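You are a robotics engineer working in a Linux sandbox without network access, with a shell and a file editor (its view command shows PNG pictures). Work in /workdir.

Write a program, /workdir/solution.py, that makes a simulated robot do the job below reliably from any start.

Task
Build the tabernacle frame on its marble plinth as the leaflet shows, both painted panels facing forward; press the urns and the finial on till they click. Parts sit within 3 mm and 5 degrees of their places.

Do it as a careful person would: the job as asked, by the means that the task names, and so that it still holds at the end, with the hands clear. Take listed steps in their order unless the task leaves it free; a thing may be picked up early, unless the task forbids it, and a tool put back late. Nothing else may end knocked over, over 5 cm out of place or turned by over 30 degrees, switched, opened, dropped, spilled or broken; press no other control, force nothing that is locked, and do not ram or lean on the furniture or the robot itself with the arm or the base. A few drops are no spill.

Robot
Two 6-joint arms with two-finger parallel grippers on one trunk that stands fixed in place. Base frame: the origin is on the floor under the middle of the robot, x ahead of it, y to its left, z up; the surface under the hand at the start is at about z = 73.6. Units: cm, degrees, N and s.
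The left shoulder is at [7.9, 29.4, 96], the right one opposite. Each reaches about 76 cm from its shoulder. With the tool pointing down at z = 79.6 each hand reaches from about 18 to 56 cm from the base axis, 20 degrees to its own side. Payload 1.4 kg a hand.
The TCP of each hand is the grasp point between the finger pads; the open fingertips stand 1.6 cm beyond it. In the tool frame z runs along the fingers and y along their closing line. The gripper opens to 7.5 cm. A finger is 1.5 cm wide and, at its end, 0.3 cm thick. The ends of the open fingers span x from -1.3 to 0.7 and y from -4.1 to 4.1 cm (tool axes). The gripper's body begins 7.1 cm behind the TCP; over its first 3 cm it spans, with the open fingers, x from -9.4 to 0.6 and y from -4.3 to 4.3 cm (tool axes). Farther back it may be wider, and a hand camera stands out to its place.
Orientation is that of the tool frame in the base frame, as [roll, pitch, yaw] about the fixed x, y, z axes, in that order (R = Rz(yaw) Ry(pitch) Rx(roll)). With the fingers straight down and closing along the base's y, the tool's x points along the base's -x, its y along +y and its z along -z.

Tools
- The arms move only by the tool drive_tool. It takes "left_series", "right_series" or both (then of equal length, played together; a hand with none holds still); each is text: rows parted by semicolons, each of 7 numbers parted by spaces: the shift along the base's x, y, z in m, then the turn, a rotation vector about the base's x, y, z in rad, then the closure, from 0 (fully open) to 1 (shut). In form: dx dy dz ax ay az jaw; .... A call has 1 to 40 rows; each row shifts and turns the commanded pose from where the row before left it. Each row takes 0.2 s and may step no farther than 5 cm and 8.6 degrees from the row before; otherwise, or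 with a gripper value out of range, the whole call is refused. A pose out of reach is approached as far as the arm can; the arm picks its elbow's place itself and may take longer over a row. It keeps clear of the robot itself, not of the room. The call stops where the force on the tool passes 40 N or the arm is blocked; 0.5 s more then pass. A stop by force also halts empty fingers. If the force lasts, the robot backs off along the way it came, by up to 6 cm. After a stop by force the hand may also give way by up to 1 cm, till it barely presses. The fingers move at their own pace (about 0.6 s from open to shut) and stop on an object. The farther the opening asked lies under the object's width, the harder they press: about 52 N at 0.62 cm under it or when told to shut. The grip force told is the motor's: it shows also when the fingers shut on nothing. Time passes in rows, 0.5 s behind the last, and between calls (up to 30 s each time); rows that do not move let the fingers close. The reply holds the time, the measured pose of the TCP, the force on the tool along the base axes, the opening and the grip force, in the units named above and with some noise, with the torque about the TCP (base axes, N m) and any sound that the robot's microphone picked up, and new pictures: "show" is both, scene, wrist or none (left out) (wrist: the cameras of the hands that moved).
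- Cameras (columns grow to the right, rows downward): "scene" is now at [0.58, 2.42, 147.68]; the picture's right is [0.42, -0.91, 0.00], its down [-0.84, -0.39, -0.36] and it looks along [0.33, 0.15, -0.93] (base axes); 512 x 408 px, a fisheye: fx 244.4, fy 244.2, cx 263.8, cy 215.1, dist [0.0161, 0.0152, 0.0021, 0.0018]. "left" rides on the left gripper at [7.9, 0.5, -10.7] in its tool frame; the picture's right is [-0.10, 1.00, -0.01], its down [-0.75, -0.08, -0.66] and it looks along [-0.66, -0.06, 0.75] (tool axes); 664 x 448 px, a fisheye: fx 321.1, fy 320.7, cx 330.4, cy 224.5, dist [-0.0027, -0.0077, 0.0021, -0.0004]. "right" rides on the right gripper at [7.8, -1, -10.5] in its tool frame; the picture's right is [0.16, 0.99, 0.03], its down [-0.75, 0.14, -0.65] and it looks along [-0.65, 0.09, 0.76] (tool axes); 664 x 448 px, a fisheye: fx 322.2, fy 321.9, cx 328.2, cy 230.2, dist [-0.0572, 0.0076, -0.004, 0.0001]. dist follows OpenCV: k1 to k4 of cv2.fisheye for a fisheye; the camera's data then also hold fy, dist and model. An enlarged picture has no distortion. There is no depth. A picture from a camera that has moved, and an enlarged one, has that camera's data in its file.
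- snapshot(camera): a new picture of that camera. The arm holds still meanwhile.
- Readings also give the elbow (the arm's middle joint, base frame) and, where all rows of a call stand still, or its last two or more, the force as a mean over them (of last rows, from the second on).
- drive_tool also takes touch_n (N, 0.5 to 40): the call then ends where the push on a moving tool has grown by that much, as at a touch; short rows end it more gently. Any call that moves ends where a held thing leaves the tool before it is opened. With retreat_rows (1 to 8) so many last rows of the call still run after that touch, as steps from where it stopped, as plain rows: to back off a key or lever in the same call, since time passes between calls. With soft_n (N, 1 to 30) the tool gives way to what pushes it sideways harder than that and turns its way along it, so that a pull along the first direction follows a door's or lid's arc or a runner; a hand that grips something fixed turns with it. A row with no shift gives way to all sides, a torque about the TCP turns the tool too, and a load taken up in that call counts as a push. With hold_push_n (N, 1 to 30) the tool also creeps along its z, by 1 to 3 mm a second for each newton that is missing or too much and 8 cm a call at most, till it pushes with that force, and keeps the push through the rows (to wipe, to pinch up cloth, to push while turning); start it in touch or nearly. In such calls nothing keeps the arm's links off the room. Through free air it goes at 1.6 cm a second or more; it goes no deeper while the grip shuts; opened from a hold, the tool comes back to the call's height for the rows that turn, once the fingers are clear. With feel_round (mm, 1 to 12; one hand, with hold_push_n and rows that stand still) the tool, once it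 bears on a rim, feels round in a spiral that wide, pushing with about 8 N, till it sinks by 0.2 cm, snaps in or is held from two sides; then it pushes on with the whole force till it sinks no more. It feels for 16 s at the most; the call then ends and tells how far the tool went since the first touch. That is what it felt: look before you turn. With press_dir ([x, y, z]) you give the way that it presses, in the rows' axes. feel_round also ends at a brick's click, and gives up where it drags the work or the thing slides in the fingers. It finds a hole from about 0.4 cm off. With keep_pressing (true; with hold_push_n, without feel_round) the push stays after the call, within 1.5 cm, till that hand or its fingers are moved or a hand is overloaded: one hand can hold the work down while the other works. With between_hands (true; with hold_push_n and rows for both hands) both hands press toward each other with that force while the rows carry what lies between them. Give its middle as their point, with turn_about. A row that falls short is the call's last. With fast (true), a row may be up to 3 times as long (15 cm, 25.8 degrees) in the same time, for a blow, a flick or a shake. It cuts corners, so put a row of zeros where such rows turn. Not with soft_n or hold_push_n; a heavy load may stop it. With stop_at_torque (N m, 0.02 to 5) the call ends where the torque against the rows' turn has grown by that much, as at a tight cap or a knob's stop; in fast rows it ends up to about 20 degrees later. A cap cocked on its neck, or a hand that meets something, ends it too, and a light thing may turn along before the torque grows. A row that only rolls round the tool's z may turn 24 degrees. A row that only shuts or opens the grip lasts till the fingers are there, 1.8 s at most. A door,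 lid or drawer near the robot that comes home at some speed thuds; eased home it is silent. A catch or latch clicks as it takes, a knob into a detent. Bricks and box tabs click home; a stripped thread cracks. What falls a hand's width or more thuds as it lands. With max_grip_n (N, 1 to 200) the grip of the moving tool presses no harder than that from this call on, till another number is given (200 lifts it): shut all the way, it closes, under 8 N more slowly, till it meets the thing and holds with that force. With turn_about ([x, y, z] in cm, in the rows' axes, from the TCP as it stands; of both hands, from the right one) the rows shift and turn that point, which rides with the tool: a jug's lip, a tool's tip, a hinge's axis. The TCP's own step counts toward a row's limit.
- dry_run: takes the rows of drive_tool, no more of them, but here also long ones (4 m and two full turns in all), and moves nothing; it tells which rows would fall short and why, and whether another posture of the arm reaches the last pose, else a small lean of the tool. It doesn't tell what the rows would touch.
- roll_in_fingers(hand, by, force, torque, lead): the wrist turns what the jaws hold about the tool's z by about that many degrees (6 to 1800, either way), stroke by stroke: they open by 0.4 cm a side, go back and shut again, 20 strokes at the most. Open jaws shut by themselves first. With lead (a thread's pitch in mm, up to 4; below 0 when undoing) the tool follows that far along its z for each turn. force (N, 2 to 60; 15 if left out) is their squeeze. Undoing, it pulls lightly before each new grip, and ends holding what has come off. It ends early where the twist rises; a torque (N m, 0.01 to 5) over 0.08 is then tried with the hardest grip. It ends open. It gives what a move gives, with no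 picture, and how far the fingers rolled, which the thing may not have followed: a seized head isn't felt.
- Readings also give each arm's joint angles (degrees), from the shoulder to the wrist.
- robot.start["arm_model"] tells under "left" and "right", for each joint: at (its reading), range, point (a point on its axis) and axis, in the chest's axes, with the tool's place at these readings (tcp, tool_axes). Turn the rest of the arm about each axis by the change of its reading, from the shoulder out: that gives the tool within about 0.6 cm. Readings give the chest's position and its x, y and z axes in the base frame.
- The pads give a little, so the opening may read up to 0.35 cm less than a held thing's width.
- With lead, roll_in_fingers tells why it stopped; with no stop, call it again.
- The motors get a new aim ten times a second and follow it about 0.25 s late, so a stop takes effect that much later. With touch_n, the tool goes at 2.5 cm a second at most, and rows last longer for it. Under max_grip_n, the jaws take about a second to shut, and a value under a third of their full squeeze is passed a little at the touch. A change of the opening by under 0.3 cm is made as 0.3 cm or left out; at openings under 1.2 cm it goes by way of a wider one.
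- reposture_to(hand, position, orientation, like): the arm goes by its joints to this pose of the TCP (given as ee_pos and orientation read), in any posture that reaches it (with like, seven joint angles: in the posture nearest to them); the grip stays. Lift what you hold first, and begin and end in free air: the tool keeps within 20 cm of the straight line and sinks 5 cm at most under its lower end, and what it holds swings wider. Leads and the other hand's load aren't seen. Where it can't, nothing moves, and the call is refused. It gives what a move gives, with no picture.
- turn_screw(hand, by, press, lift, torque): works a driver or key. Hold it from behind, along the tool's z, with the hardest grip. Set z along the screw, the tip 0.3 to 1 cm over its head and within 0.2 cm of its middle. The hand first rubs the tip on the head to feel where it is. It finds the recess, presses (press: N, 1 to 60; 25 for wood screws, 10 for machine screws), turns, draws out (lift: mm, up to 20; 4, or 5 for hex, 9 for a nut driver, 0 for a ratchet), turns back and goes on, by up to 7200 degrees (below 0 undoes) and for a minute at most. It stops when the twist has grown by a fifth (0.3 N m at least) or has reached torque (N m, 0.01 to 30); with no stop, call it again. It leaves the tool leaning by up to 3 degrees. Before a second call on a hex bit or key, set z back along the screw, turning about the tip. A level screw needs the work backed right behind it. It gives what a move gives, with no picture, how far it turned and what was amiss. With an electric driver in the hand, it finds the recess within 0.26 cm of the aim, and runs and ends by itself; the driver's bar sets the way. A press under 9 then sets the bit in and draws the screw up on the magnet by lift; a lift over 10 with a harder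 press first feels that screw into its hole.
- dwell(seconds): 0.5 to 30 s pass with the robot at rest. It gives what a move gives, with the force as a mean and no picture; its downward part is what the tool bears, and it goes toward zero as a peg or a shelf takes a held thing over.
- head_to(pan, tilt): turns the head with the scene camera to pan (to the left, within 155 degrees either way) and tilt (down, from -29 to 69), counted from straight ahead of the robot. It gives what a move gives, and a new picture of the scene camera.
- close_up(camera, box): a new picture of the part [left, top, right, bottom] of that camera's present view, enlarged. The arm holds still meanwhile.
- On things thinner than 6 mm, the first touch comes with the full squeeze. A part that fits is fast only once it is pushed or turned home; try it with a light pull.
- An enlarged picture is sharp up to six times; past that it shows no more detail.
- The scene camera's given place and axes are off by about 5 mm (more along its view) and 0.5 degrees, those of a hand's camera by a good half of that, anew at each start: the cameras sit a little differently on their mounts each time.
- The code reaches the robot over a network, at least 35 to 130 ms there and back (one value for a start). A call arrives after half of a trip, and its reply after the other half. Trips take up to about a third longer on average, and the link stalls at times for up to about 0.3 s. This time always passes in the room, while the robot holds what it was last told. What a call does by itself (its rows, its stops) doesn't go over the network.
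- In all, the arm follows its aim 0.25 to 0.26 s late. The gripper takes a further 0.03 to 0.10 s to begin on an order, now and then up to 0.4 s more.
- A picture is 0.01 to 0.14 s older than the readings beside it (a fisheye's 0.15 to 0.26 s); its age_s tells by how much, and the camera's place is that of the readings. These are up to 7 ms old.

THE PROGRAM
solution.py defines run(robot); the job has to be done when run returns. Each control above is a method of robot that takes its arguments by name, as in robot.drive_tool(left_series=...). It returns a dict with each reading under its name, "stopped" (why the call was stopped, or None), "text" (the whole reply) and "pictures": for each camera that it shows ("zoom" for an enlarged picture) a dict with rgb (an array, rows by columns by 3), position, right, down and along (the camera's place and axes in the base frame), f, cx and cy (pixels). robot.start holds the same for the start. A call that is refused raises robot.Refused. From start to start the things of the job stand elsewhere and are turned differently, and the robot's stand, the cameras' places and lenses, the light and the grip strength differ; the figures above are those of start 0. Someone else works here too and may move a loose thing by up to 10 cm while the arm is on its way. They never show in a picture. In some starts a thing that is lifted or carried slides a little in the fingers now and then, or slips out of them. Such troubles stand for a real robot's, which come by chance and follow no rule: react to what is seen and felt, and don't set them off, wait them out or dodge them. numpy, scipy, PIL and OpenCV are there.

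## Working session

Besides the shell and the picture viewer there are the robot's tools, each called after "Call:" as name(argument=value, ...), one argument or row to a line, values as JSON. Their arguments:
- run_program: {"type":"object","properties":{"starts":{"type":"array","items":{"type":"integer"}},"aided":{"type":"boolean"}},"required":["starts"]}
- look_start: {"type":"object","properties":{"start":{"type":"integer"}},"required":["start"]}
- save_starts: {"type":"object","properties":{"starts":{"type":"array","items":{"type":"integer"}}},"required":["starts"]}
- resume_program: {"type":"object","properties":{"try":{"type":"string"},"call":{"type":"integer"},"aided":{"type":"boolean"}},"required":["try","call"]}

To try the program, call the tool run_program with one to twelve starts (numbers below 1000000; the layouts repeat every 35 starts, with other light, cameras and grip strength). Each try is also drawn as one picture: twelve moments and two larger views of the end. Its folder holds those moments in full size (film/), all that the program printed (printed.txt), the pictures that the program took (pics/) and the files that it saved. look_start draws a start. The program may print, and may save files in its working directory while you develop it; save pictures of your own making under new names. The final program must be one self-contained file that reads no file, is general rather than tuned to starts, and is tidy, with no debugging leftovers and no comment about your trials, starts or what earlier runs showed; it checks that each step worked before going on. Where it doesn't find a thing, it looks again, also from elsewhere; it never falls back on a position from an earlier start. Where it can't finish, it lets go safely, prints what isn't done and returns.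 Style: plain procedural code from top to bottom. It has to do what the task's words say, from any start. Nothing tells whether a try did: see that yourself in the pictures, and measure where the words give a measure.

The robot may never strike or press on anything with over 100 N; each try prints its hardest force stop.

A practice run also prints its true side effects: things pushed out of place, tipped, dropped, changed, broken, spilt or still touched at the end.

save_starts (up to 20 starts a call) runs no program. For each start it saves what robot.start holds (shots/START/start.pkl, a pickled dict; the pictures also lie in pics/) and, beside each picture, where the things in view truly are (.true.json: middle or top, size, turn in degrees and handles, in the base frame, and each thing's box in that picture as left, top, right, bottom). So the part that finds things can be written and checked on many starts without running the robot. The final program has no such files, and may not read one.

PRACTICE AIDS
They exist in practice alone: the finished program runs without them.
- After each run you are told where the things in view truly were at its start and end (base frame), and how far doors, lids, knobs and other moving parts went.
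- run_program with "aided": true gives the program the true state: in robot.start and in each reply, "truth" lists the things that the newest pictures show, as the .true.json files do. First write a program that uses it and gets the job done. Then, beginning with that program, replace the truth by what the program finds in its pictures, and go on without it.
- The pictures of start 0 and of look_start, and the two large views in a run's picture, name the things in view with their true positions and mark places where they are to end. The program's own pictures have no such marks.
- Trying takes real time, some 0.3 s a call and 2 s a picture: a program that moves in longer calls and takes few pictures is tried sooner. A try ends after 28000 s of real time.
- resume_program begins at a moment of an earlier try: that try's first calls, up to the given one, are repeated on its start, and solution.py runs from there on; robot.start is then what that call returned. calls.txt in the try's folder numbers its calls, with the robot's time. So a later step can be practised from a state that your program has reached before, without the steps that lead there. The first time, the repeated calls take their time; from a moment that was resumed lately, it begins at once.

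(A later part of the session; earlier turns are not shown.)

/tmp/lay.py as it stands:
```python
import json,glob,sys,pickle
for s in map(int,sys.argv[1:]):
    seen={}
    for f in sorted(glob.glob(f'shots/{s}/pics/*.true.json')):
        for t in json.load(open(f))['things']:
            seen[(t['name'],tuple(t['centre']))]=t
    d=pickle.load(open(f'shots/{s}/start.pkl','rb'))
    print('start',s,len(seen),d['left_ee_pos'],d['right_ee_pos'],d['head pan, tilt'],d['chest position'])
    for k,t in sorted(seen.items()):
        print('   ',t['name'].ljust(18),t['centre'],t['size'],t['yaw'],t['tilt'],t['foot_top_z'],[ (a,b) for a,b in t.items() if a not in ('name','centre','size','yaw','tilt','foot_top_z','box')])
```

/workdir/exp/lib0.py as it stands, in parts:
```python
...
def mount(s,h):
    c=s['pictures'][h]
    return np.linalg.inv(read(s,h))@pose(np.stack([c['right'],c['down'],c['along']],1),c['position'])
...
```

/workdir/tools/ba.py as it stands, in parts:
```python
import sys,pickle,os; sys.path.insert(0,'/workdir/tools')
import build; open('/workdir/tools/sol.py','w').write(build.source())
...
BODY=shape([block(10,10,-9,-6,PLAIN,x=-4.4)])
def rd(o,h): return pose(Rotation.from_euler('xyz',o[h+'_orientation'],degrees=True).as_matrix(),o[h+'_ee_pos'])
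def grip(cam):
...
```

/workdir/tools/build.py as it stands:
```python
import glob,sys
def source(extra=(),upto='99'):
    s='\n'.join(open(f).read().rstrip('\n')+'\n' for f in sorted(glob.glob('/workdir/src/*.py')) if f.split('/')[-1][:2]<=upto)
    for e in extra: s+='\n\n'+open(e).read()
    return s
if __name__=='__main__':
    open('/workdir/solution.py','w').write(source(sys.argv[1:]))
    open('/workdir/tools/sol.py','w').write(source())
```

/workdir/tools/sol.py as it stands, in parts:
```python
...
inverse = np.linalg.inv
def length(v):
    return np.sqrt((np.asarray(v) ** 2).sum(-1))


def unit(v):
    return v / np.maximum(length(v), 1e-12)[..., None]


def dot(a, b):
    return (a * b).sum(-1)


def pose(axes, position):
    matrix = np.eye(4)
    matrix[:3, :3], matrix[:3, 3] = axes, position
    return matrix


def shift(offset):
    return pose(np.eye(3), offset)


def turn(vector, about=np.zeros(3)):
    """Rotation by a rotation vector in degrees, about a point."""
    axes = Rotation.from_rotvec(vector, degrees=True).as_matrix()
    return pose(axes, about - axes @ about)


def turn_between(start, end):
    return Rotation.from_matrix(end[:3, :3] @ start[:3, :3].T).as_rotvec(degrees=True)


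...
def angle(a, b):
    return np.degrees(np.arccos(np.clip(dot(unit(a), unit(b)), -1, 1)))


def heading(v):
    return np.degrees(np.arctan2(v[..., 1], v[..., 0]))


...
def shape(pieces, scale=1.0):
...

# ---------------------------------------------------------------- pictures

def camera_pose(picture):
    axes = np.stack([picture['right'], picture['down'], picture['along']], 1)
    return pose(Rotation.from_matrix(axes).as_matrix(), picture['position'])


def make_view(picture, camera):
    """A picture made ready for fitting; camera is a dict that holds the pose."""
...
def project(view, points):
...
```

View /workdir/v/a.png

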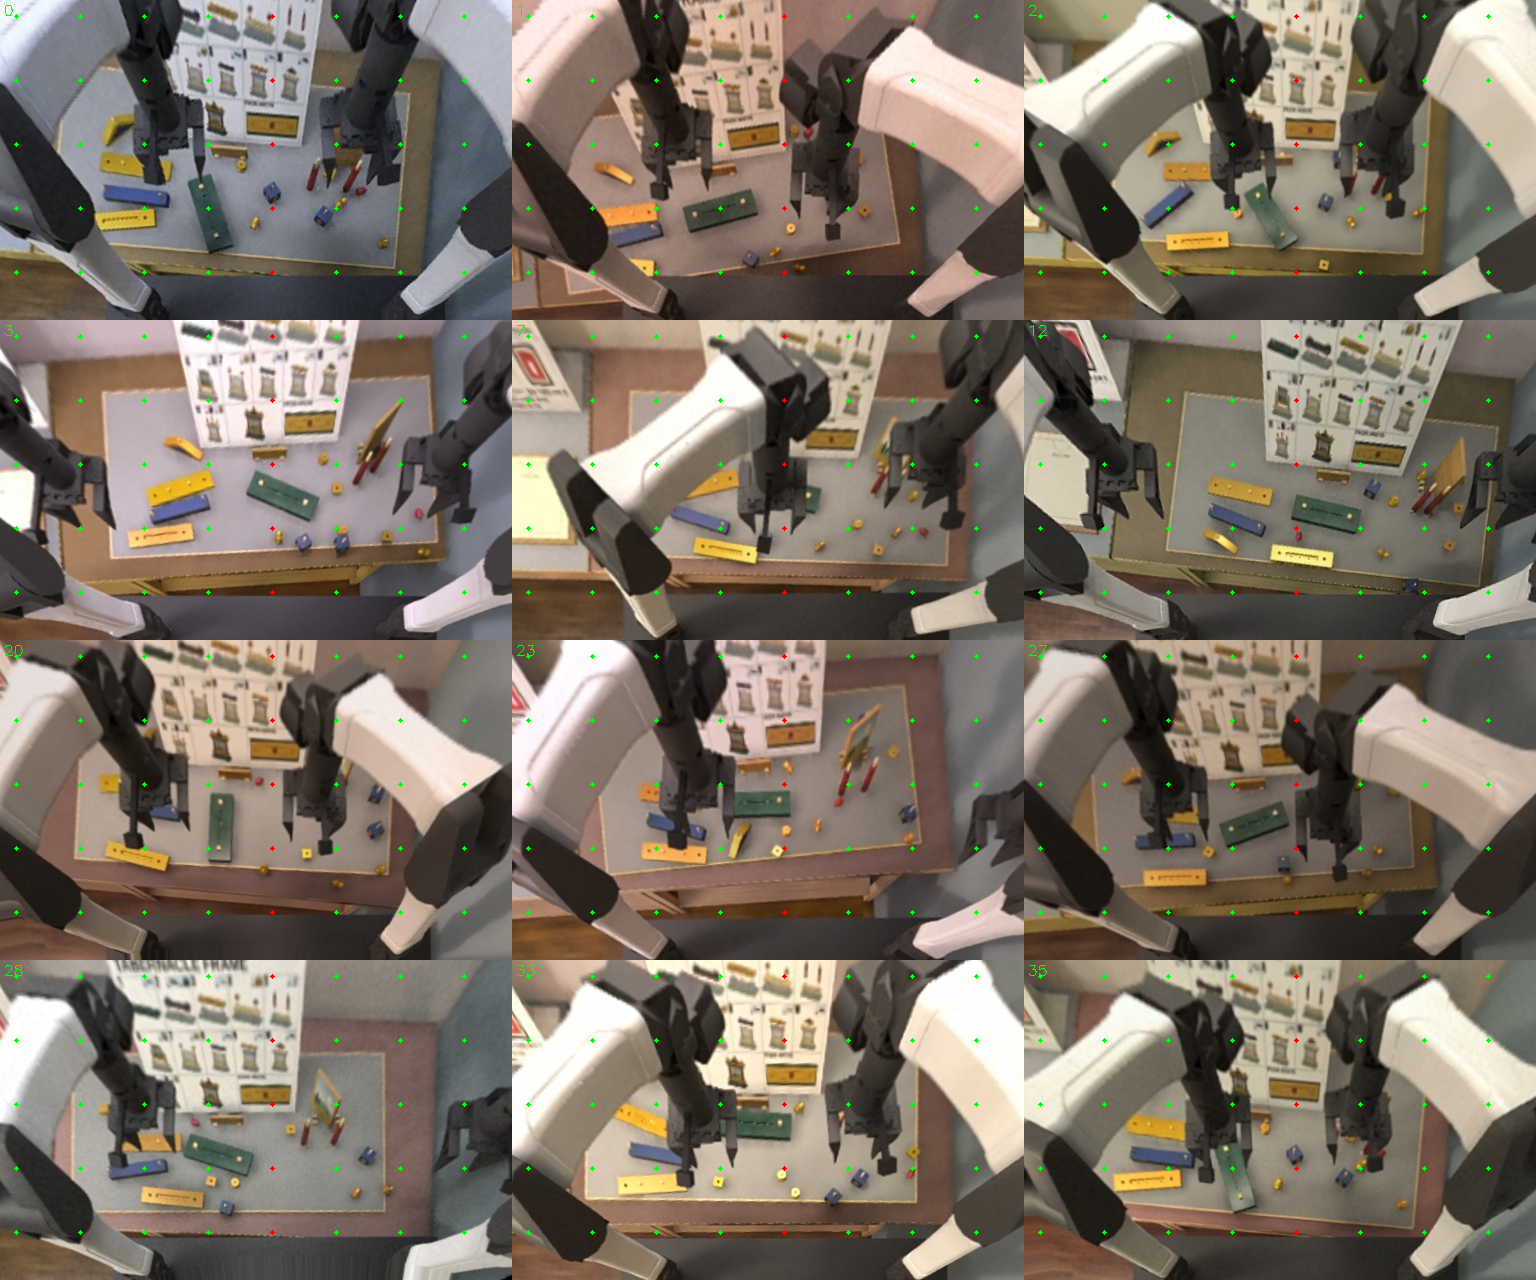

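```bash
cd /workdir
cat > src/60_arm.py <<'E'

# ---------------------------------------------------------------- arms
# An arm's true pose differs from its readings. The model of that difference has 22 numbers:
# shift and turn of the foot, six joint offsets, four sags, shift and turn of the camera's mount.

ERROR_SPREAD = np.repeat([2.5, 1.5, 3.0, 0.4, 0.3, 0.4], [3, 3, 6, 4, 3, 3])
FULL_OPENING = 7.5


def make_arm(start, name):
    model = start['arm_model'][name]
    real = length(np.array(model['axis'])) > 0.5
    point, axis, at = (np.array(model[key])[real] for key in ('point', 'axis', 'at'))
    tool_axes = np.array(model['tool_axes'])
    upper, fore = point[2] - point[1], point[3] - point[2]
    drop = point[4] - point[3] - dot(point[4] - point[3], axis[4]) * axis[4]
    arm = {'name': name, 'side': np.sign(axis[0][2]), 'limits': np.array(model['range'])[real],
           'foot': np.array([*point[0][:2], point[1][2]]) + start['chest position'],
           'links': [length((point[1] - point[0])[:2]), length(upper), length(fore), length(drop)],
           'crook': at[2] - angle(upper, fore), 'tip': tool_axes @ (model['tcp'] - point[3] - drop),
           'errors': np.zeros(22), 'sightings': [], 'held': None, 'opening': FULL_OPENING,
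           'picture': start['pictures'][name]}
    read_arm(arm, start)
    arm['command'] = arm['read']
    arm['mount'] = inverse(arm['read']) @ camera_pose(arm['picture'])
    return arm


def read_arm(arm, reply):
    name = arm['name']
    axes = Rotation.from_euler('xyz', reply[name + '_orientation'], degrees=True).as_matrix()
    arm['read'] = pose(axes, reply[name + '_ee_pos'])
    arm['joints'] = solve_joints(arm, arm['read'])[0]
    arm['width'] = reply[name + '_grip_width']
    arm['force'] = np.array(reply.get(name + '_mean force', reply[name + '_wrist_force']))


def hinge(offset, axis, degrees):
    """Poses that shift and then turn about a coordinate axis, one for each angle."""
    matrix = np.tile(shift(offset), np.shape(degrees) + (1, 1))
    i, j = (axis + 1) % 3, (axis + 2) % 3
    matrix[..., i, i] = matrix[..., j, j] = np.cos(np.radians(degrees))
    matrix[..., j, i] = np.sin(np.radians(degrees))
    matrix[..., i, j] = -matrix[..., j, i]
    return matrix


def link_poses(arm, joints):
    """Poses of the six links and of the tool, as the readings would give them."""
    (out, upper, fore, drop), side, q = arm['links'], arm['side'], np.moveaxis(joints, -1, 0)
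    steps = [hinge(arm['foot'], 2, side * q[0]), hinge(out * X, 1, q[1]), hinge(upper * Z, 1, q[2] - arm['crook']),
             hinge(fore * Z, 1, q[3] + arm['crook']), hinge(drop * Z, 0, side * (q[4] - 90)),
             hinge(0 * Z, 2, side * q[5]), shift(arm['tip'])]
    return list(itertools.accumulate(steps, np.matmul))


def solve_joints(arm, tools):
    """Joint angles at which the readings give these tool poses, and the cosine of the elbow's bend."""
    (out, upper, fore, drop), side = arm['links'], arm['side']
    x, z = tools[..., :3, 0], tools[..., :3, 2]
    wrist = tools[..., :3, 3] - tools[..., :3, :3] @ arm['tip'] - arm['foot']
    radial = unit(wrist * [1, 1, 0])
    swing = np.arcsin(np.clip(dot(z, np.cross(Z, radial)), -1, 1))
    pitch = np.pi - np.arctan2(dot(z, radial), -z[..., 2])
    far, high = dot(wrist, radial) - out - drop * np.sin(pitch), wrist[..., 2] - drop * np.cos(pitch)
    stretch = (far ** 2 + high ** 2 - upper ** 2 - fore ** 2) / (2 * upper * fore)
    bend = np.arccos(np.clip(stretch, -1, 1))
    shoulder = np.arctan2(far, high) - np.arctan2(fore * np.sin(bend), upper + fore * np.cos(bend))
    elbow = bend + np.radians(arm['crook'])
    unrolled = radial * np.cos(pitch)[..., None] - Z * np.sin(pitch)[..., None]
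    roll = np.arctan2(dot(np.cross(unrolled, x), z), dot(unrolled, x))
    joints = [side * np.radians(heading(radial)), shoulder, elbow, pitch - shoulder - elbow,
              np.pi / 2 - side * swing, side * roll]
    return np.degrees(np.stack(joints, -1)), stretch


def joint_errors(arm, joints, errors):
    links = link_poses(arm, joints)
    weight = links[5][..., :3, 3] + 4 * links[5][..., :3, 2]
    wrong = np.zeros(np.shape(joints)) + errors[6:12]
    for k, axis, lever in ((1, 1, 30), (2, 1, 30), (3, 1, 12), (4, 0, 12)):
        torque = np.cross(weight - links[k][..., :3, 3], -Z)
        wrong[..., k] += errors[11 + k] * dot(torque, links[k][..., :3, axis]) / lever
    return wrong


def foot_error(arm, errors):
    return shift(errors[:3]) @ turn(errors[3:6], arm['foot'])


def true_links(arm, joints, errors=None):
    errors = arm['errors'] if errors is None else errors
    foot = foot_error(arm, errors)
    return [foot @ link for link in link_poses(arm, joints + joint_errors(arm, joints, errors))]


def true_mount(arm, errors=None):
    errors = arm['errors'] if errors is None else errors
    return arm['mount'] @ shift(errors[16:19]) @ turn(errors[19:22])


def tool_pose(arm):
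    return true_links(arm, arm['joints'])[-1]


def joints_for(arm, tools):
    """Joint readings that truly put the tool at these poses, and the degrees left to the nearest limit."""
    joints, stretch = solve_joints(arm, inverse(foot_error(arm, arm['errors'])) @ tools)
    joints = joints - joint_errors(arm, joints - arm['errors'][6:12], arm['errors'])
    room = np.minimum(joints - arm['limits'][:, 0], arm['limits'][:, 1] - joints).min(-1)
    room = np.minimum(room, joints[..., 2] - arm['crook'] - 8)
    return joints, np.where(stretch < 1, room, -90)

E
cat > exp/survey0.py <<'E'
import pickle
def rows_for(arm,poses,jaw):
    out=[];last=arm['command']
    for T in poses:
        out.append(' '.join('%.6f'%v for v in [*(T[:3,3]-last[:3,3])/100,*np.radians(turn_between(last,T)),jaw]));last=T
    arm['command']=last
    return '; '.join(out)
def run(robot):
    s=robot.start
    arms=[make_arm(s,n) for n in ('left','right')]
    k={}
    for a in arms:
        Q=np.linspace(a['joints'],[10,-35,75,50,90,0],21)[1:]
        k[a['name']+'_series']=rows_for(a,link_poses(a,Q)[-1],0)
    o=robot.drive_tool(**k)
    ex=[l for l in o['text'].split('\n') if not l.startswith(('t:','left_','right_','chest','head','left joints allow','right joints allow'))]
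    if ex: print(ex)
    o=robot.head_to(pan=5,tilt=62);p=o['pictures']['scene']
    v=make_view(p,dict(pose=camera_pose(p)))
    tiles=[]
    for x,ys in ((30,(58,29,4,-20,-45)),(66,(56,23,-8,-40))):
        for y in ys:
            u=project(v,np.array([x,y,75.]))
            tiles.append(robot.close_up(camera='scene',box=[int(u[0]-55),int(u[1]-55),int(u[0]+55),int(u[1]+55)])['pictures']['zoom'])
    pickle.dump((o,tiles),open('survey.pkl','wb'))
E
python tools/build.py exp/survey0.py; cd tools; python -c "
from sol import *
import pickle
d=pickle.load(open('../shots/3/start.pkl','rb'))
for n in ('left','right'):
    a=make_arm(d,n);print({k:np.round(a[k],2) for k in ('side','foot','links','crook','tip','joints')},d[n+'_joint angles'],abs(link_poses(a,a['joints'])[-1]-a['read']).max())
    a['errors']=np.random.randn(22)*ERROR_SPREAD;print(joints_for(a,tool_pose(a)))
"
```

```text
{'side': np.float64(-1.0), 'foot': array([ 6.  , 29.98, 96.01]), 'links': array([ 2.  , 26.4 , 25.22,  7.4 ]), 'crook': np.float64(13.78), 'tip': array([ 4.4 , -0.  , 16.64]), 'joints': array([-18.83,   6.02, 101.03,  73.07,  90.57, -18.63])} [-18.8, 6.0, 0.0, 101.0, 73.1, 90.6, -18.6] 1.0658141036401503e-14
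(array([-18.83363616,   6.01911254, 101.03327633,  73.0732738 ,
        90.56964205, -18.6343262 ]), array(14.9267262))
{'side': np.float64(1.0), 'foot': array([  6.  , -30.02,  96.01]), 'links': array([ 2.  , 26.4 , 25.23,  7.4 ]), 'crook': np.float64(13.77), 'tip': array([4.410e+00, 1.000e-02, 1.664e+01]), 'joints': array([-1.14,  7.96, 98.14, 73.61, 89.69, -1.64])} [-1.2, 7.9, 0.0, 98.2, 73.6, 89.7, -1.7] 1.4210854715202004e-14
(array([-1.1403666 ,  7.96103609, 98.1420774 , 73.60591078, 89.69153873,
       -1.64036789]), array(14.39408922))
```

Call:
run_program(
  starts=[1,12,20,21,23,27,28,34],
  aided=true,
)

```text
start 1: the program ran to its end; ended at 7 s after 11 calls; force stops 0; side effects: none; picture: runs/010_start1/film.png
truly, at the start (base frame, cm): marble plinth middle [38.3, 19.8, 76.8], turned -75.0 degrees; blue pedestal middle [23.5, 10.6, 77.6], turned 59.0 degrees; column base middle [62.6, -2.7, 76.4], turned 4.0 degrees; red column middle [45.6, -9.1, 80.9], turned -72.0 degrees; column capital middle [53.7, -22.0, 76.0], turned 179.0 degrees; blue pedestal middle [39.4, -14.3, 77.6], turned 93.0 degrees; column base middle [32.9, -1.5, 76.4], turned -5.0 degrees; red column middle [48.6, -15.4, 80.9], turned -74.0 degrees; column capital middle [38.2, -23.8, 76.0], turned 138.0 degrees; blue apron panel middle [49.9, 20.1, 76.9], turned 99.0 degrees; gilt sill middle [21.6, 50.0, 75.8], turned 86.0 degrees; landscape panel middle [53.0, -12.4, 81.6], turned -20.0 degrees; blue frieze middle [30.5, 46.7, 77.2], turned 105.0 degrees; gilt cornice middle [37.2, 49.5, 76.1], turned 97.0 degrees; gilt pediment middle [49.9, 52.3, 77.4], turned 69.0 degrees; gilt urn middle [25.6, 3.3, 76.4], turned -54.0 degrees
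truly, at the end (base frame, cm): marble plinth middle [38.3, 19.8, 76.8], turned -75.0 degrees; blue pedestal middle [23.5, 10.6, 77.6], turned 59.0 degrees; column base middle [62.6, -2.7, 76.4], turned 4.0 degrees; red column middle [45.6, -9.1, 80.9], turned -72.0 degrees; column capital middle [53.7, -22.0, 76.0], turned 179.0 degrees; blue pedestal middle [39.4, -14.3, 77.6], turned 93.0 degrees; column base middle [32.9, -1.5, 76.4], turned -5.0 degrees; red column middle [48.6, -15.4, 80.9], turned -74.0 degrees; column capital middle [38.2, -23.8, 76.0], turned 138.0 degrees; blue apron panel middle [49.9, 20.1, 76.9], turned 99.0 degrees; gilt sill middle [21.6, 50.0, 75.8], turned 86.0 degrees; landscape panel middle [53.0, -12.4, 81.6], turned -20.0 degrees; blue frieze middle [30.5, 46.7, 77.2], turned 105.0 degrees; gilt cornice middle [37.2, 49.5, 76.1], turned 97.0 degrees; gilt pediment middle [49.9, 52.3, 77.4], turned 69.0 degrees; gilt urn middle [25.6, 3.3, 76.4], turned -54.0 degrees

start 12: the program ran to its end; ended at 7 s after 11 calls; force stops 0; side effects: none; picture: runs/010_start12/film.png
truly, at the start (base frame, cm): marble plinth middle [43.3, -8.3, 76.1], turned -103.0 degrees; blue pedestal middle [50.8, -22.2, 76.9], turned -120.0 degrees; column base middle [47.5, -29.1, 75.7], turned 31.0 degrees; red column middle [45.5, -35.8, 80.0], turned -24.0 degrees; column capital middle [33.7, -45.8, 75.3], turned 149.0 degrees; blue pedestal middle [21.7, -34.0, 76.4], turned -91.0 degrees; column base middle [55.4, -37.7, 75.7], turned -161.0 degrees; red column middle [44.8, -39.5, 80.0], turned 51.0 degrees; column capital middle [45.1, -48.5, 75.3], turned -2.0 degrees; blue apron panel middle [54.7, -10.3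, 76.2], turned 83.0 degrees; gilt sill middle [30.6, -0.9, 75.1], turned -97.0 degrees; landscape panel middle [51.6, -42.1, 80.7], turned 4.0 degrees; blue frieze middle [41.5, 19.0, 76.5], turned 68.0 degrees; gilt cornice middle [50.8, 18.2, 75.4], turned 78.0 degrees; gilt pediment middle [35.2, 24.2, 76.7], turned -121.0 degrees; gilt urn middle [31.5, -25.6, 75.6], turned 169.0 degrees
truly, at the end (base frame, cm): marble plinth middle [43.3, -8.3, 76.1], turned -103.0 degrees; blue pedestal middle [50.8, -22.2, 76.9], turned -120.0 degrees; column base middle [47.5, -29.1, 75.7], turned 31.0 degrees; red column middle [45.5, -35.8, 80.0], turned -24.0 degrees; column capital middle [33.7, -45.8, 75.3], turned 149.0 degrees; blue pedestal middle [21.7, -34.0, 76.4], turned -91.0 degrees; column base middle [55.4, -37.7, 75.7], turned -161.0 degrees; red column middle [44.8, -39.5, 80.0], turned 51.0 degrees; column capital middle [45.1, -48.5, 75.3], turned -2.0 degrees; blue apron panel middle [54.7, -10.3, 76.2], turned 83.0 degrees; gilt sill middle [30.6, -0.9, 75.1], turned -97.0 degrees; landscape panel middle [51.6, -42.1, 80.7], turned 4.0 degrees; blue frieze middle [41.5, 19.0, 76.5], turned 68.0 degrees; gilt cornice middle [50.8, 18.2, 75.4], turned 78.0 degrees; gilt pediment middle [35.2, 24.2, 76.7], turned -121.0 degrees; gilt urn middle [31.5, -25.6, 75.6], turned 169.0 degrees

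start 20: the program ran to its end; ended at 7 s after 11 calls; force stops 0; side effects: none; picture: runs/010_start20/film.png
truly, at the start (base frame, cm): marble plinth middle [45.4, 15.0, 75.6], turned -2.0 degrees; blue pedestal middle [55.6, -33.3, 76.5], turned 71.0 degrees; column base middle [32.5, 1.7, 75.0], turned -11.0 degrees; red column middle [52.3, -13.5, 79.6], turned -124.0 degrees; column capital middle [69.2, -20.0, 74.9], turned -54.0 degrees; blue pedestal middle [44.5, -33.0, 76.5], turned 21.0 degrees; column base middle [32.7, -35.0, 75.3], turned 15.0 degrees; red column middle [52.1, -19.7, 79.6], turned 139.0 degrees; column capital middle [37.4, -11.7, 74.9], turned 93.0 degrees; blue apron panel middle [61.7, 10.4, 75.8], turned 87.0 degrees; gilt sill middle [36.9, 41.1, 74.7], turned -104.0 degrees; landscape panel middle [61.8, -20.2, 80.2], turned -144.0 degrees; blue frieze middle [50.8, 36.4, 76.0], turned 81.0 degrees; gilt cornice middle [59.8, 42.7, 75.0], turned -89.0 degrees; gilt pediment middle [71.1, 37.0, 76.2], turned -6.0 degrees; gilt urn middle [28.4, -21.4, 74.4], turned 158.0 degrees
truly, at the end (base frame, cm): marble plinth middle [45.4, 15.0, 75.6], turned -2.0 degrees; blue pedestal middle [55.6, -33.3, 76.5], turned 71.0 degrees; column base middle [32.5, 1.7, 75.0], turned -11.0 degrees; red column middle [52.3, -13.5, 79.6], turned -124.0 degrees; column capital middle [69.2, -20.0, 74.9], turned -54.0 degrees; blue pedestal middle [44.5, -33.0, 76.5], turned 21.0 degrees; column base middle [32.7, -35.0, 75.3], turned 15.0 degrees; red column middle [52.1, -19.7, 79.6], turned 139.0 degrees; column capital middle [37.4, -11.7, 74.9], turned 93.0 degrees; blue apron panel middle [61.7, 10.4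, 75.8], turned 87.0 degrees; gilt sill middle [36.9, 41.1, 74.7], turned -104.0 degrees; landscape panel middle [61.8, -20.2, 80.2], turned -144.0 degrees; blue frieze middle [50.8, 36.4, 76.0], turned 81.0 degrees; gilt cornice middle [59.8, 42.7, 75.0], turned -89.0 degrees; gilt pediment middle [71.1, 37.0, 76.2], turned -6.0 degrees; gilt urn middle [28.4, -21.4, 74.4], turned 158.0 degrees

start 21: the program ran to its end; ended at 7 s after 11 calls; force stops 0; side effects: none; picture: runs/010_start21/film.png
truly, at the start (base frame, cm): marble plinth middle [39.3, 4.0, 76.4], turned -107.0 degrees; blue pedestal middle [36.2, -9.5, 77.3], turned 172.0 degrees; column base middle [51.7, 9.8, 76.1], turned -101.0 degrees; red column middle [49.7, -24.0, 80.4], turned 50.0 degrees; column capital middle [31.9, -30.0, 75.7], turned -127.0 degrees; blue pedestal middle [30.2, -13.8, 77.3], turned -119.0 degrees; column base middle [66.2, -30.3, 76.1], turned 53.0 degrees; red column middle [50.1, -30.4, 80.4], turned 169.0 degrees; column capital middle [55.2, -35.0, 75.7], turned -51.0 degrees; blue apron panel middle [55.6, 3.8, 76.6], turned 93.0 degrees; gilt sill middle [28.2, 36.6, 75.5], turned 89.0 degrees; landscape panel middle [57.3, -28.8, 81.0], turned -180.0 degrees; blue frieze middle [33.9, 18.3, 76.8], turned 174.0 degrees; gilt cornice middle [47.4, 29.4, 75.8], turned 93.0 degrees; gilt pediment middle [54.8, 40.6, 77.0], turned -117.0 degrees; gilt urn middle [58.0, -38.4, 76.0], turned 130.0 degrees
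truly, at the end (base frame, cm): marble plinth middle [39.3, 4.0, 76.4], turned -107.0 degrees; blue pedestal middle [36.2, -9.5, 77.3], turned 172.0 degrees; column base middle [51.7, 9.8, 76.1], turned -101.0 degrees; red column middle [49.7, -24.0, 80.4], turned 50.0 degrees; column capital middle [31.9, -30.0, 75.7], turned -127.0 degrees; blue pedestal middle [30.2, -13.8, 77.3], turned -119.0 degrees; column base middle [66.2, -30.3, 76.1], turned 53.0 degrees; red column middle [50.1, -30.4, 80.4], turned 169.0 degrees; column capital middle [55.2, -35.0, 75.7], turned -51.0 degrees; blue apron panel middle [55.6, 3.8, 76.6], turned 93.0 degrees; gilt sill middle [28.2, 36.6, 75.5], turned 89.0 degrees; landscape panel middle [57.3, -28.8, 81.0], turned -180.0 degrees; blue frieze middle [33.9, 18.3, 76.8], turned 174.0 degrees; gilt cornice middle [47.4, 29.4, 75.8], turned 93.0 degrees; gilt pediment middle [54.8, 40.6, 77.0], turned -117.0 degrees; gilt urn middle [58.0, -38.4, 76.0], turned 130.0 degrees

start 23: the program ran to its end; ended at 7 s after 11 calls; force stops 0; side effects: none; picture: runs/010_start23/film.png
truly, at the start (base frame, cm): marble plinth middle [54.4, 8.0, 76.2], turned -89.0 degrees; blue pedestal middle [50.8, -39.3, 77.1], turned 105.0 degrees; column base middle [43.6, -39.8, 75.9], turned 180.0 degrees; red column middle [58.5, -18.7, 80.3], turned -100.0 degrees; column capital middle [70.2, -34.9, 75.5], turned -133.0 degrees; blue pedestal middle [79.0, -25.8, 77.1], turned -2.0 degrees; column base middle [46.1, -1.2, 75.9], turned 169.0 degrees; red column middle [59.7, -26.0, 80.3], turned -95.0 degrees; column capital middle [39.6, 1.6, 75.5], turned 146.0 degrees; blue apron panel middle [66.0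, 8.6, 76.4], turned 95.0 degrees; gilt sill middle [57.4, 34.9, 75.3], turned 80.0 degrees; landscape panel middle [69.4, -22.5, 80.9], turned -49.0 degrees; blue frieze middle [47.5, 33.2, 76.6], turned -106.0 degrees; gilt cornice middle [39.5, 34.1, 75.6], turned 85.0 degrees; gilt pediment middle [43.4, 13.4, 76.8], turned 153.0 degrees; gilt urn middle [66.2, -1.9, 75.8], turned -139.0 degrees
truly, at the end (base frame, cm): marble plinth middle [54.4, 8.0, 76.2], turned -89.0 degrees; blue pedestal middle [50.8, -39.3, 77.1], turned 105.0 degrees; column base middle [43.6, -39.8, 75.9], turned 180.0 degrees; red column middle [58.5, -18.7, 80.3], turned -100.0 degrees; column capital middle [70.2, -34.9, 75.5], turned -133.0 degrees; blue pedestal middle [79.0, -25.8, 77.1], turned -2.0 degrees; column base middle [46.1, -1.2, 75.9], turned 169.0 degrees; red column middle [59.7, -26.0, 80.3], turned -95.0 degrees; column capital middle [39.6, 1.6, 75.5], turned 146.0 degrees; blue apron panel middle [66.0, 8.6, 76.4], turned 95.0 degrees; gilt sill middle [57.4, 34.9, 75.3], turned 80.0 degrees; landscape panel middle [69.4, -22.5, 80.9], turned -49.0 degrees; blue frieze middle [47.5, 33.2, 76.6], turned -106.0 degrees; gilt cornice middle [39.5, 34.1, 75.6], turned 85.0 degrees; gilt pediment middle [43.4, 13.4, 76.8], turned 153.0 degrees; gilt urn middle [66.2, -1.9, 75.8], turned -139.0 degrees

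start 27: the program ran to its end; ended at 6 s after 11 calls; force stops 0; side effects: none; picture: runs/010_start27/film.png
truly, at the start (base frame, cm): marble plinth middle [46.9, 13.5, 76.5], turned -71.0 degrees; blue pedestal middle [34.5, 4.3, 77.3], turned 2.0 degrees; column base middle [30.0, 3.4, 75.7], turned -58.0 degrees; red column middle [54.2, -10.2, 80.5], turned 149.0 degrees; column capital middle [38.4, 27.6, 75.7], turned -35.0 degrees; column base middle [31.7, -21.7, 75.8], turned -175.0 degrees; red column middle [52.4, -16.7, 80.5], turned 172.0 degrees; column capital middle [57.1, -29.6, 75.7], turned 152.0 degrees; blue apron panel middle [58.9, 15.0, 76.6], turned 93.0 degrees; gilt sill middle [30.7, 38.3, 75.5], turned 91.0 degrees; landscape panel middle [61.2, -16.1, 81.1], turned -86.0 degrees; blue frieze middle [41.9, 41.1, 76.9], turned 92.0 degrees; gilt cornice middle [51.0, 39.0, 75.8], turned -95.0 degrees; gilt pediment middle [61.6, 49.0, 77.1], turned 92.0 degrees; gilt urn middle [38.4, -25.1, 76.0], turned -19.0 degrees; gilt urn middle [68.3, -15.6, 76.0], turned -91.0 degrees
truly, at the end (base frame, cm): marble plinth middle [46.9, 13.5, 76.5], turned -71.0 degrees; blue pedestal middle [34.5, 4.3, 77.3], turned 2.0 degrees; column base middle [30.0, 3.4, 75.7], turned -58.0 degrees; red column middle [54.2, -10.2, 80.5], turned 149.0 degrees; column capital middle [38.4, 27.6, 75.7], turned -35.0 degrees; blue pedestal middle [68.8, -24.4, 77.3], turned 145.0 degrees; column base middle [31.7, -21.7, 75.8], turned -175.0 degrees; red column middle [52.4, -16.7, 80.5], turned 172.0 degrees; column capital middle [57.1, -29.6, 75.7], turned 152.0 degrees; blue apron panel middle [58.9, 15.0, 76.6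], turned 93.0 degrees; gilt sill middle [30.7, 38.3, 75.5], turned 91.0 degrees; landscape panel middle [61.2, -16.1, 81.1], turned -86.0 degrees; blue frieze middle [41.9, 41.1, 76.9], turned 92.0 degrees; gilt cornice middle [51.0, 39.0, 75.8], turned -95.0 degrees; gilt pediment middle [61.6, 49.0, 77.1], turned 92.0 degrees; gilt urn middle [38.4, -25.1, 76.0], turned -19.0 degrees

start 28: the program ran to its end; ended at 6 s after 11 calls; force stops 0; side effects: none; picture: runs/010_start28/film.png
truly, at the start (base frame, cm): marble plinth middle [43.8, 17.0, 76.1], turned -108.0 degrees; blue pedestal middle [42.9, -28.6, 76.9], turned 144.0 degrees; column base middle [35.2, 12.0, 75.8], turned -20.0 degrees; red column middle [48.0, -9.3, 80.0], turned 102.0 degrees; column capital middle [35.6, 19.3, 75.3], turned 75.0 degrees; blue pedestal middle [27.2, 14.5, 76.9], turned -108.0 degrees; column base middle [33.0, -35.5, 75.5], turned -70.0 degrees; red column middle [47.9, -18.6, 80.0], turned -169.0 degrees; column capital middle [51.5, -5.3, 75.3], turned 91.0 degrees; blue apron panel middle [54.3, 14.4, 76.3], turned 90.0 degrees; gilt sill middle [30.9, 31.5, 75.2], turned 84.0 degrees; landscape panel middle [56.4, -14.8, 80.7], turned -146.0 degrees; blue frieze middle [39.5, 42.0, 76.5], turned 98.0 degrees; gilt cornice middle [48.1, 38.7, 75.4], turned -90.0 degrees; gilt pediment middle [57.8, 48.5, 76.7], turned -96.0 degrees; gilt urn middle [31.8, -25.4, 75.7], turned 145.0 degrees
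truly, at the end (base frame, cm): marble plinth middle [43.8, 17.0, 76.1], turned -108.0 degrees; blue pedestal middle [42.9, -28.6, 76.9], turned 144.0 degrees; column base middle [35.2, 12.0, 75.8], turned -20.0 degrees; red column middle [48.0, -9.3, 80.0], turned 102.0 degrees; column capital middle [35.6, 19.3, 75.3], turned 75.0 degrees; blue pedestal middle [27.2, 14.5, 76.9], turned -108.0 degrees; column base middle [33.0, -35.5, 75.5], turned -70.0 degrees; red column middle [47.9, -18.6, 80.0], turned -169.0 degrees; column capital middle [51.5, -5.3, 75.3], turned 91.0 degrees; blue apron panel middle [54.3, 14.4, 76.3], turned 90.0 degrees; gilt sill middle [30.9, 31.5, 75.2], turned 84.0 degrees; landscape panel middle [56.4, -14.8, 80.7], turned -146.0 degrees; blue frieze middle [39.5, 42.0, 76.5], turned 98.0 degrees; gilt cornice middle [48.1, 38.7, 75.4], turned -90.0 degrees; gilt pediment middle [57.8, 48.5, 76.7], turned -96.0 degrees; gilt urn middle [57.2, -18.4, 75.7], turned 136.0 degrees

start 34: the program ran to its end; ended at 7 s after 11 calls; force stops 0; side effects: none; picture: runs/010_start34/film.png
truly, at the start (base frame, cm): marble plinth middle [37.2, 15.5, 75.4], turned 110.0 degrees; blue pedestal middle [43.3, -2.5, 76.3], turned 140.0 degrees; column base middle [35.3, -8.8, 75.1], turned -104.0 degrees; red column middle [42.9, -12.8, 79.5], turned -50.0 degrees; column capital middle [27.3, -14.0, 74.7], turned 120.0 degrees; blue pedestal middle [47.5, -24.9, 76.3], turned 162.0 degrees; column base middle [35.4, -27.9, 75.1], turned -89.0 degrees; red column middle [45.0, -16.5, 79.5], turned 110.0 degrees; blue apron panel middle [44.9, 16.5, 75.6], turned 103.0 degrees; gilt sill middle [20.5, 40.7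, 74.5], turned 103.0 degrees; landscape panel middle [50.7, -14.5, 80.1], turned -21.0 degrees; blue frieze middle [28.7, 43.0, 75.8], turned 91.0 degrees; gilt cornice middle [39.3, 41.8, 74.8], turned -71.0 degrees; gilt pediment middle [49.6, 46.4, 76.0], turned 61.0 degrees; gilt urn middle [25.5, -4.1, 75.0], turned 120.0 degrees; gilt urn middle [46.0, -7.0, 75.0], turned -66.0 degrees
truly, at the end (base frame, cm): marble plinth middle [37.2, 15.5, 75.4], turned 110.0 degrees; blue pedestal middle [43.3, -2.5, 76.3], turned 140.0 degrees; column base middle [35.3, -8.8, 75.1], turned -104.0 degrees; red column middle [42.9, -12.8, 79.5], turned -50.0 degrees; column capital middle [27.3, -14.0, 74.7], turned 120.0 degrees; blue pedestal middle [47.5, -24.9, 76.3], turned 162.0 degrees; column base middle [35.4, -27.9, 75.1], turned -89.0 degrees; red column middle [45.0, -16.5, 79.5], turned 110.0 degrees; column capital middle [58.8, -22.2, 74.7], turned 6.0 degrees; blue apron panel middle [44.9, 16.5, 75.6], turned 103.0 degrees; gilt sill middle [20.5, 40.7, 74.5], turned 103.0 degrees; landscape panel middle [50.7, -14.5, 80.1], turned -21.0 degrees; blue frieze middle [28.7, 43.0, 75.8], turned 91.0 degrees; gilt cornice middle [39.3, 41.8, 74.8], turned -71.0 degrees; gilt pediment middle [49.6, 46.4, 76.0], turned 61.0 degrees; gilt urn middle [25.5, -4.1, 75.0], turned 120.0 degrees
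```

```bash
cd /workdir
cat > /tmp/g.py <<'E'
import sys; sys.path.insert(0,'/workdir/tools')
from ba import *
def mosaic(tiles,f=950):
    corners=np.array([[(np.array([k,k])*t['rgb'].shape[0]-[t['cx'],t['cy']])/t['f']*f for k in (0,1)] for t in tiles])
    low=corners[:,0].min(0);size=(corners[:,1].max(0)-low).astype(int)
    total=np.zeros((size[1],size[0],3),np.float32);share=np.zeros((size[1],size[0]),np.float32)
    for t in tiles:
        k=f/t['f'];n=t['rgb'].shape[0]
        M=np.array([[k,0,k*(.5-t['cx'])-low[0]-.5],[0,k,k*(.5-t['cy'])-low[1]-.5]])
        r=np.minimum(np.arange(n),np.arange(n)[::-1]).astype(np.float32)
        w=cv2.warpAffine(np.outer(r,r),M,size);im=cv2.warpAffine(t['rgb'].astype(np.float32),M,size)
        both=(w>500)&(share>500)
        if both.sum()>100: print(int(t['f']),np.median(im[both]/(total[both]/share[both,None]+1e-3),0).round(2),end=';')
        total+=im*w[...,None];share+=w
    print(size)
    return dict(tiles[0],rgb=total/np.maximum(share,1e-3)[...,None],f=f,cx=-low[0],cy=-low[1])
t=[]
for s in [1,12,20,21,23,27,28,34]:
    o,tiles=pickle.load(open(f'/workdir/runs/010_start{s}/survey.pkl','rb'))
    m=mosaic(tiles)
    im=cv2.resize(m['rgb'].astype(np.uint8)[...,::-1],(800,480),interpolation=cv2.INTER_AREA);cv2.putText(im,str(s),(3,15),0,.5,(0,255,0));t.append(im)
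cv2.imwrite('/workdir/v/a.png',np.vstack([np.hstack(t[k:k+2]) for k in range(0,6,2)]))
E
python /tmp/g.py | head -3
```

```text
991 [1. 1. 1.];1097 [1. 1. 1.];1000 [1. 1. 1.];763 [1. 1. 1.];805 [1. 1. 1.];1014 [1. 1. 1.];1035 [1. 1. 1.];846 [1. 1. 1.];[2008 1114]
1076 [1.03 1.03 1.03];1188 [1.02 1.02 1.02];1086 [1. 1. 1.];836 [1. 1. 1.];882 [1.03 1.04 1.04];1100 [1.   1.   1.01];1120 [1. 1. 1.];925 [1. 1. 1.];[1924 1049]
1098 [1.03 1.03 1.03];1219 [1.01 1.01 1.01];1111 [1. 1. 1.];855 [1. 1. 1.];905 [1.03 1.03 1.03];1127 [1. 1. 1.];1152 [1. 1. 1.];947 [1. 1. 1.];[1913 1031]
```

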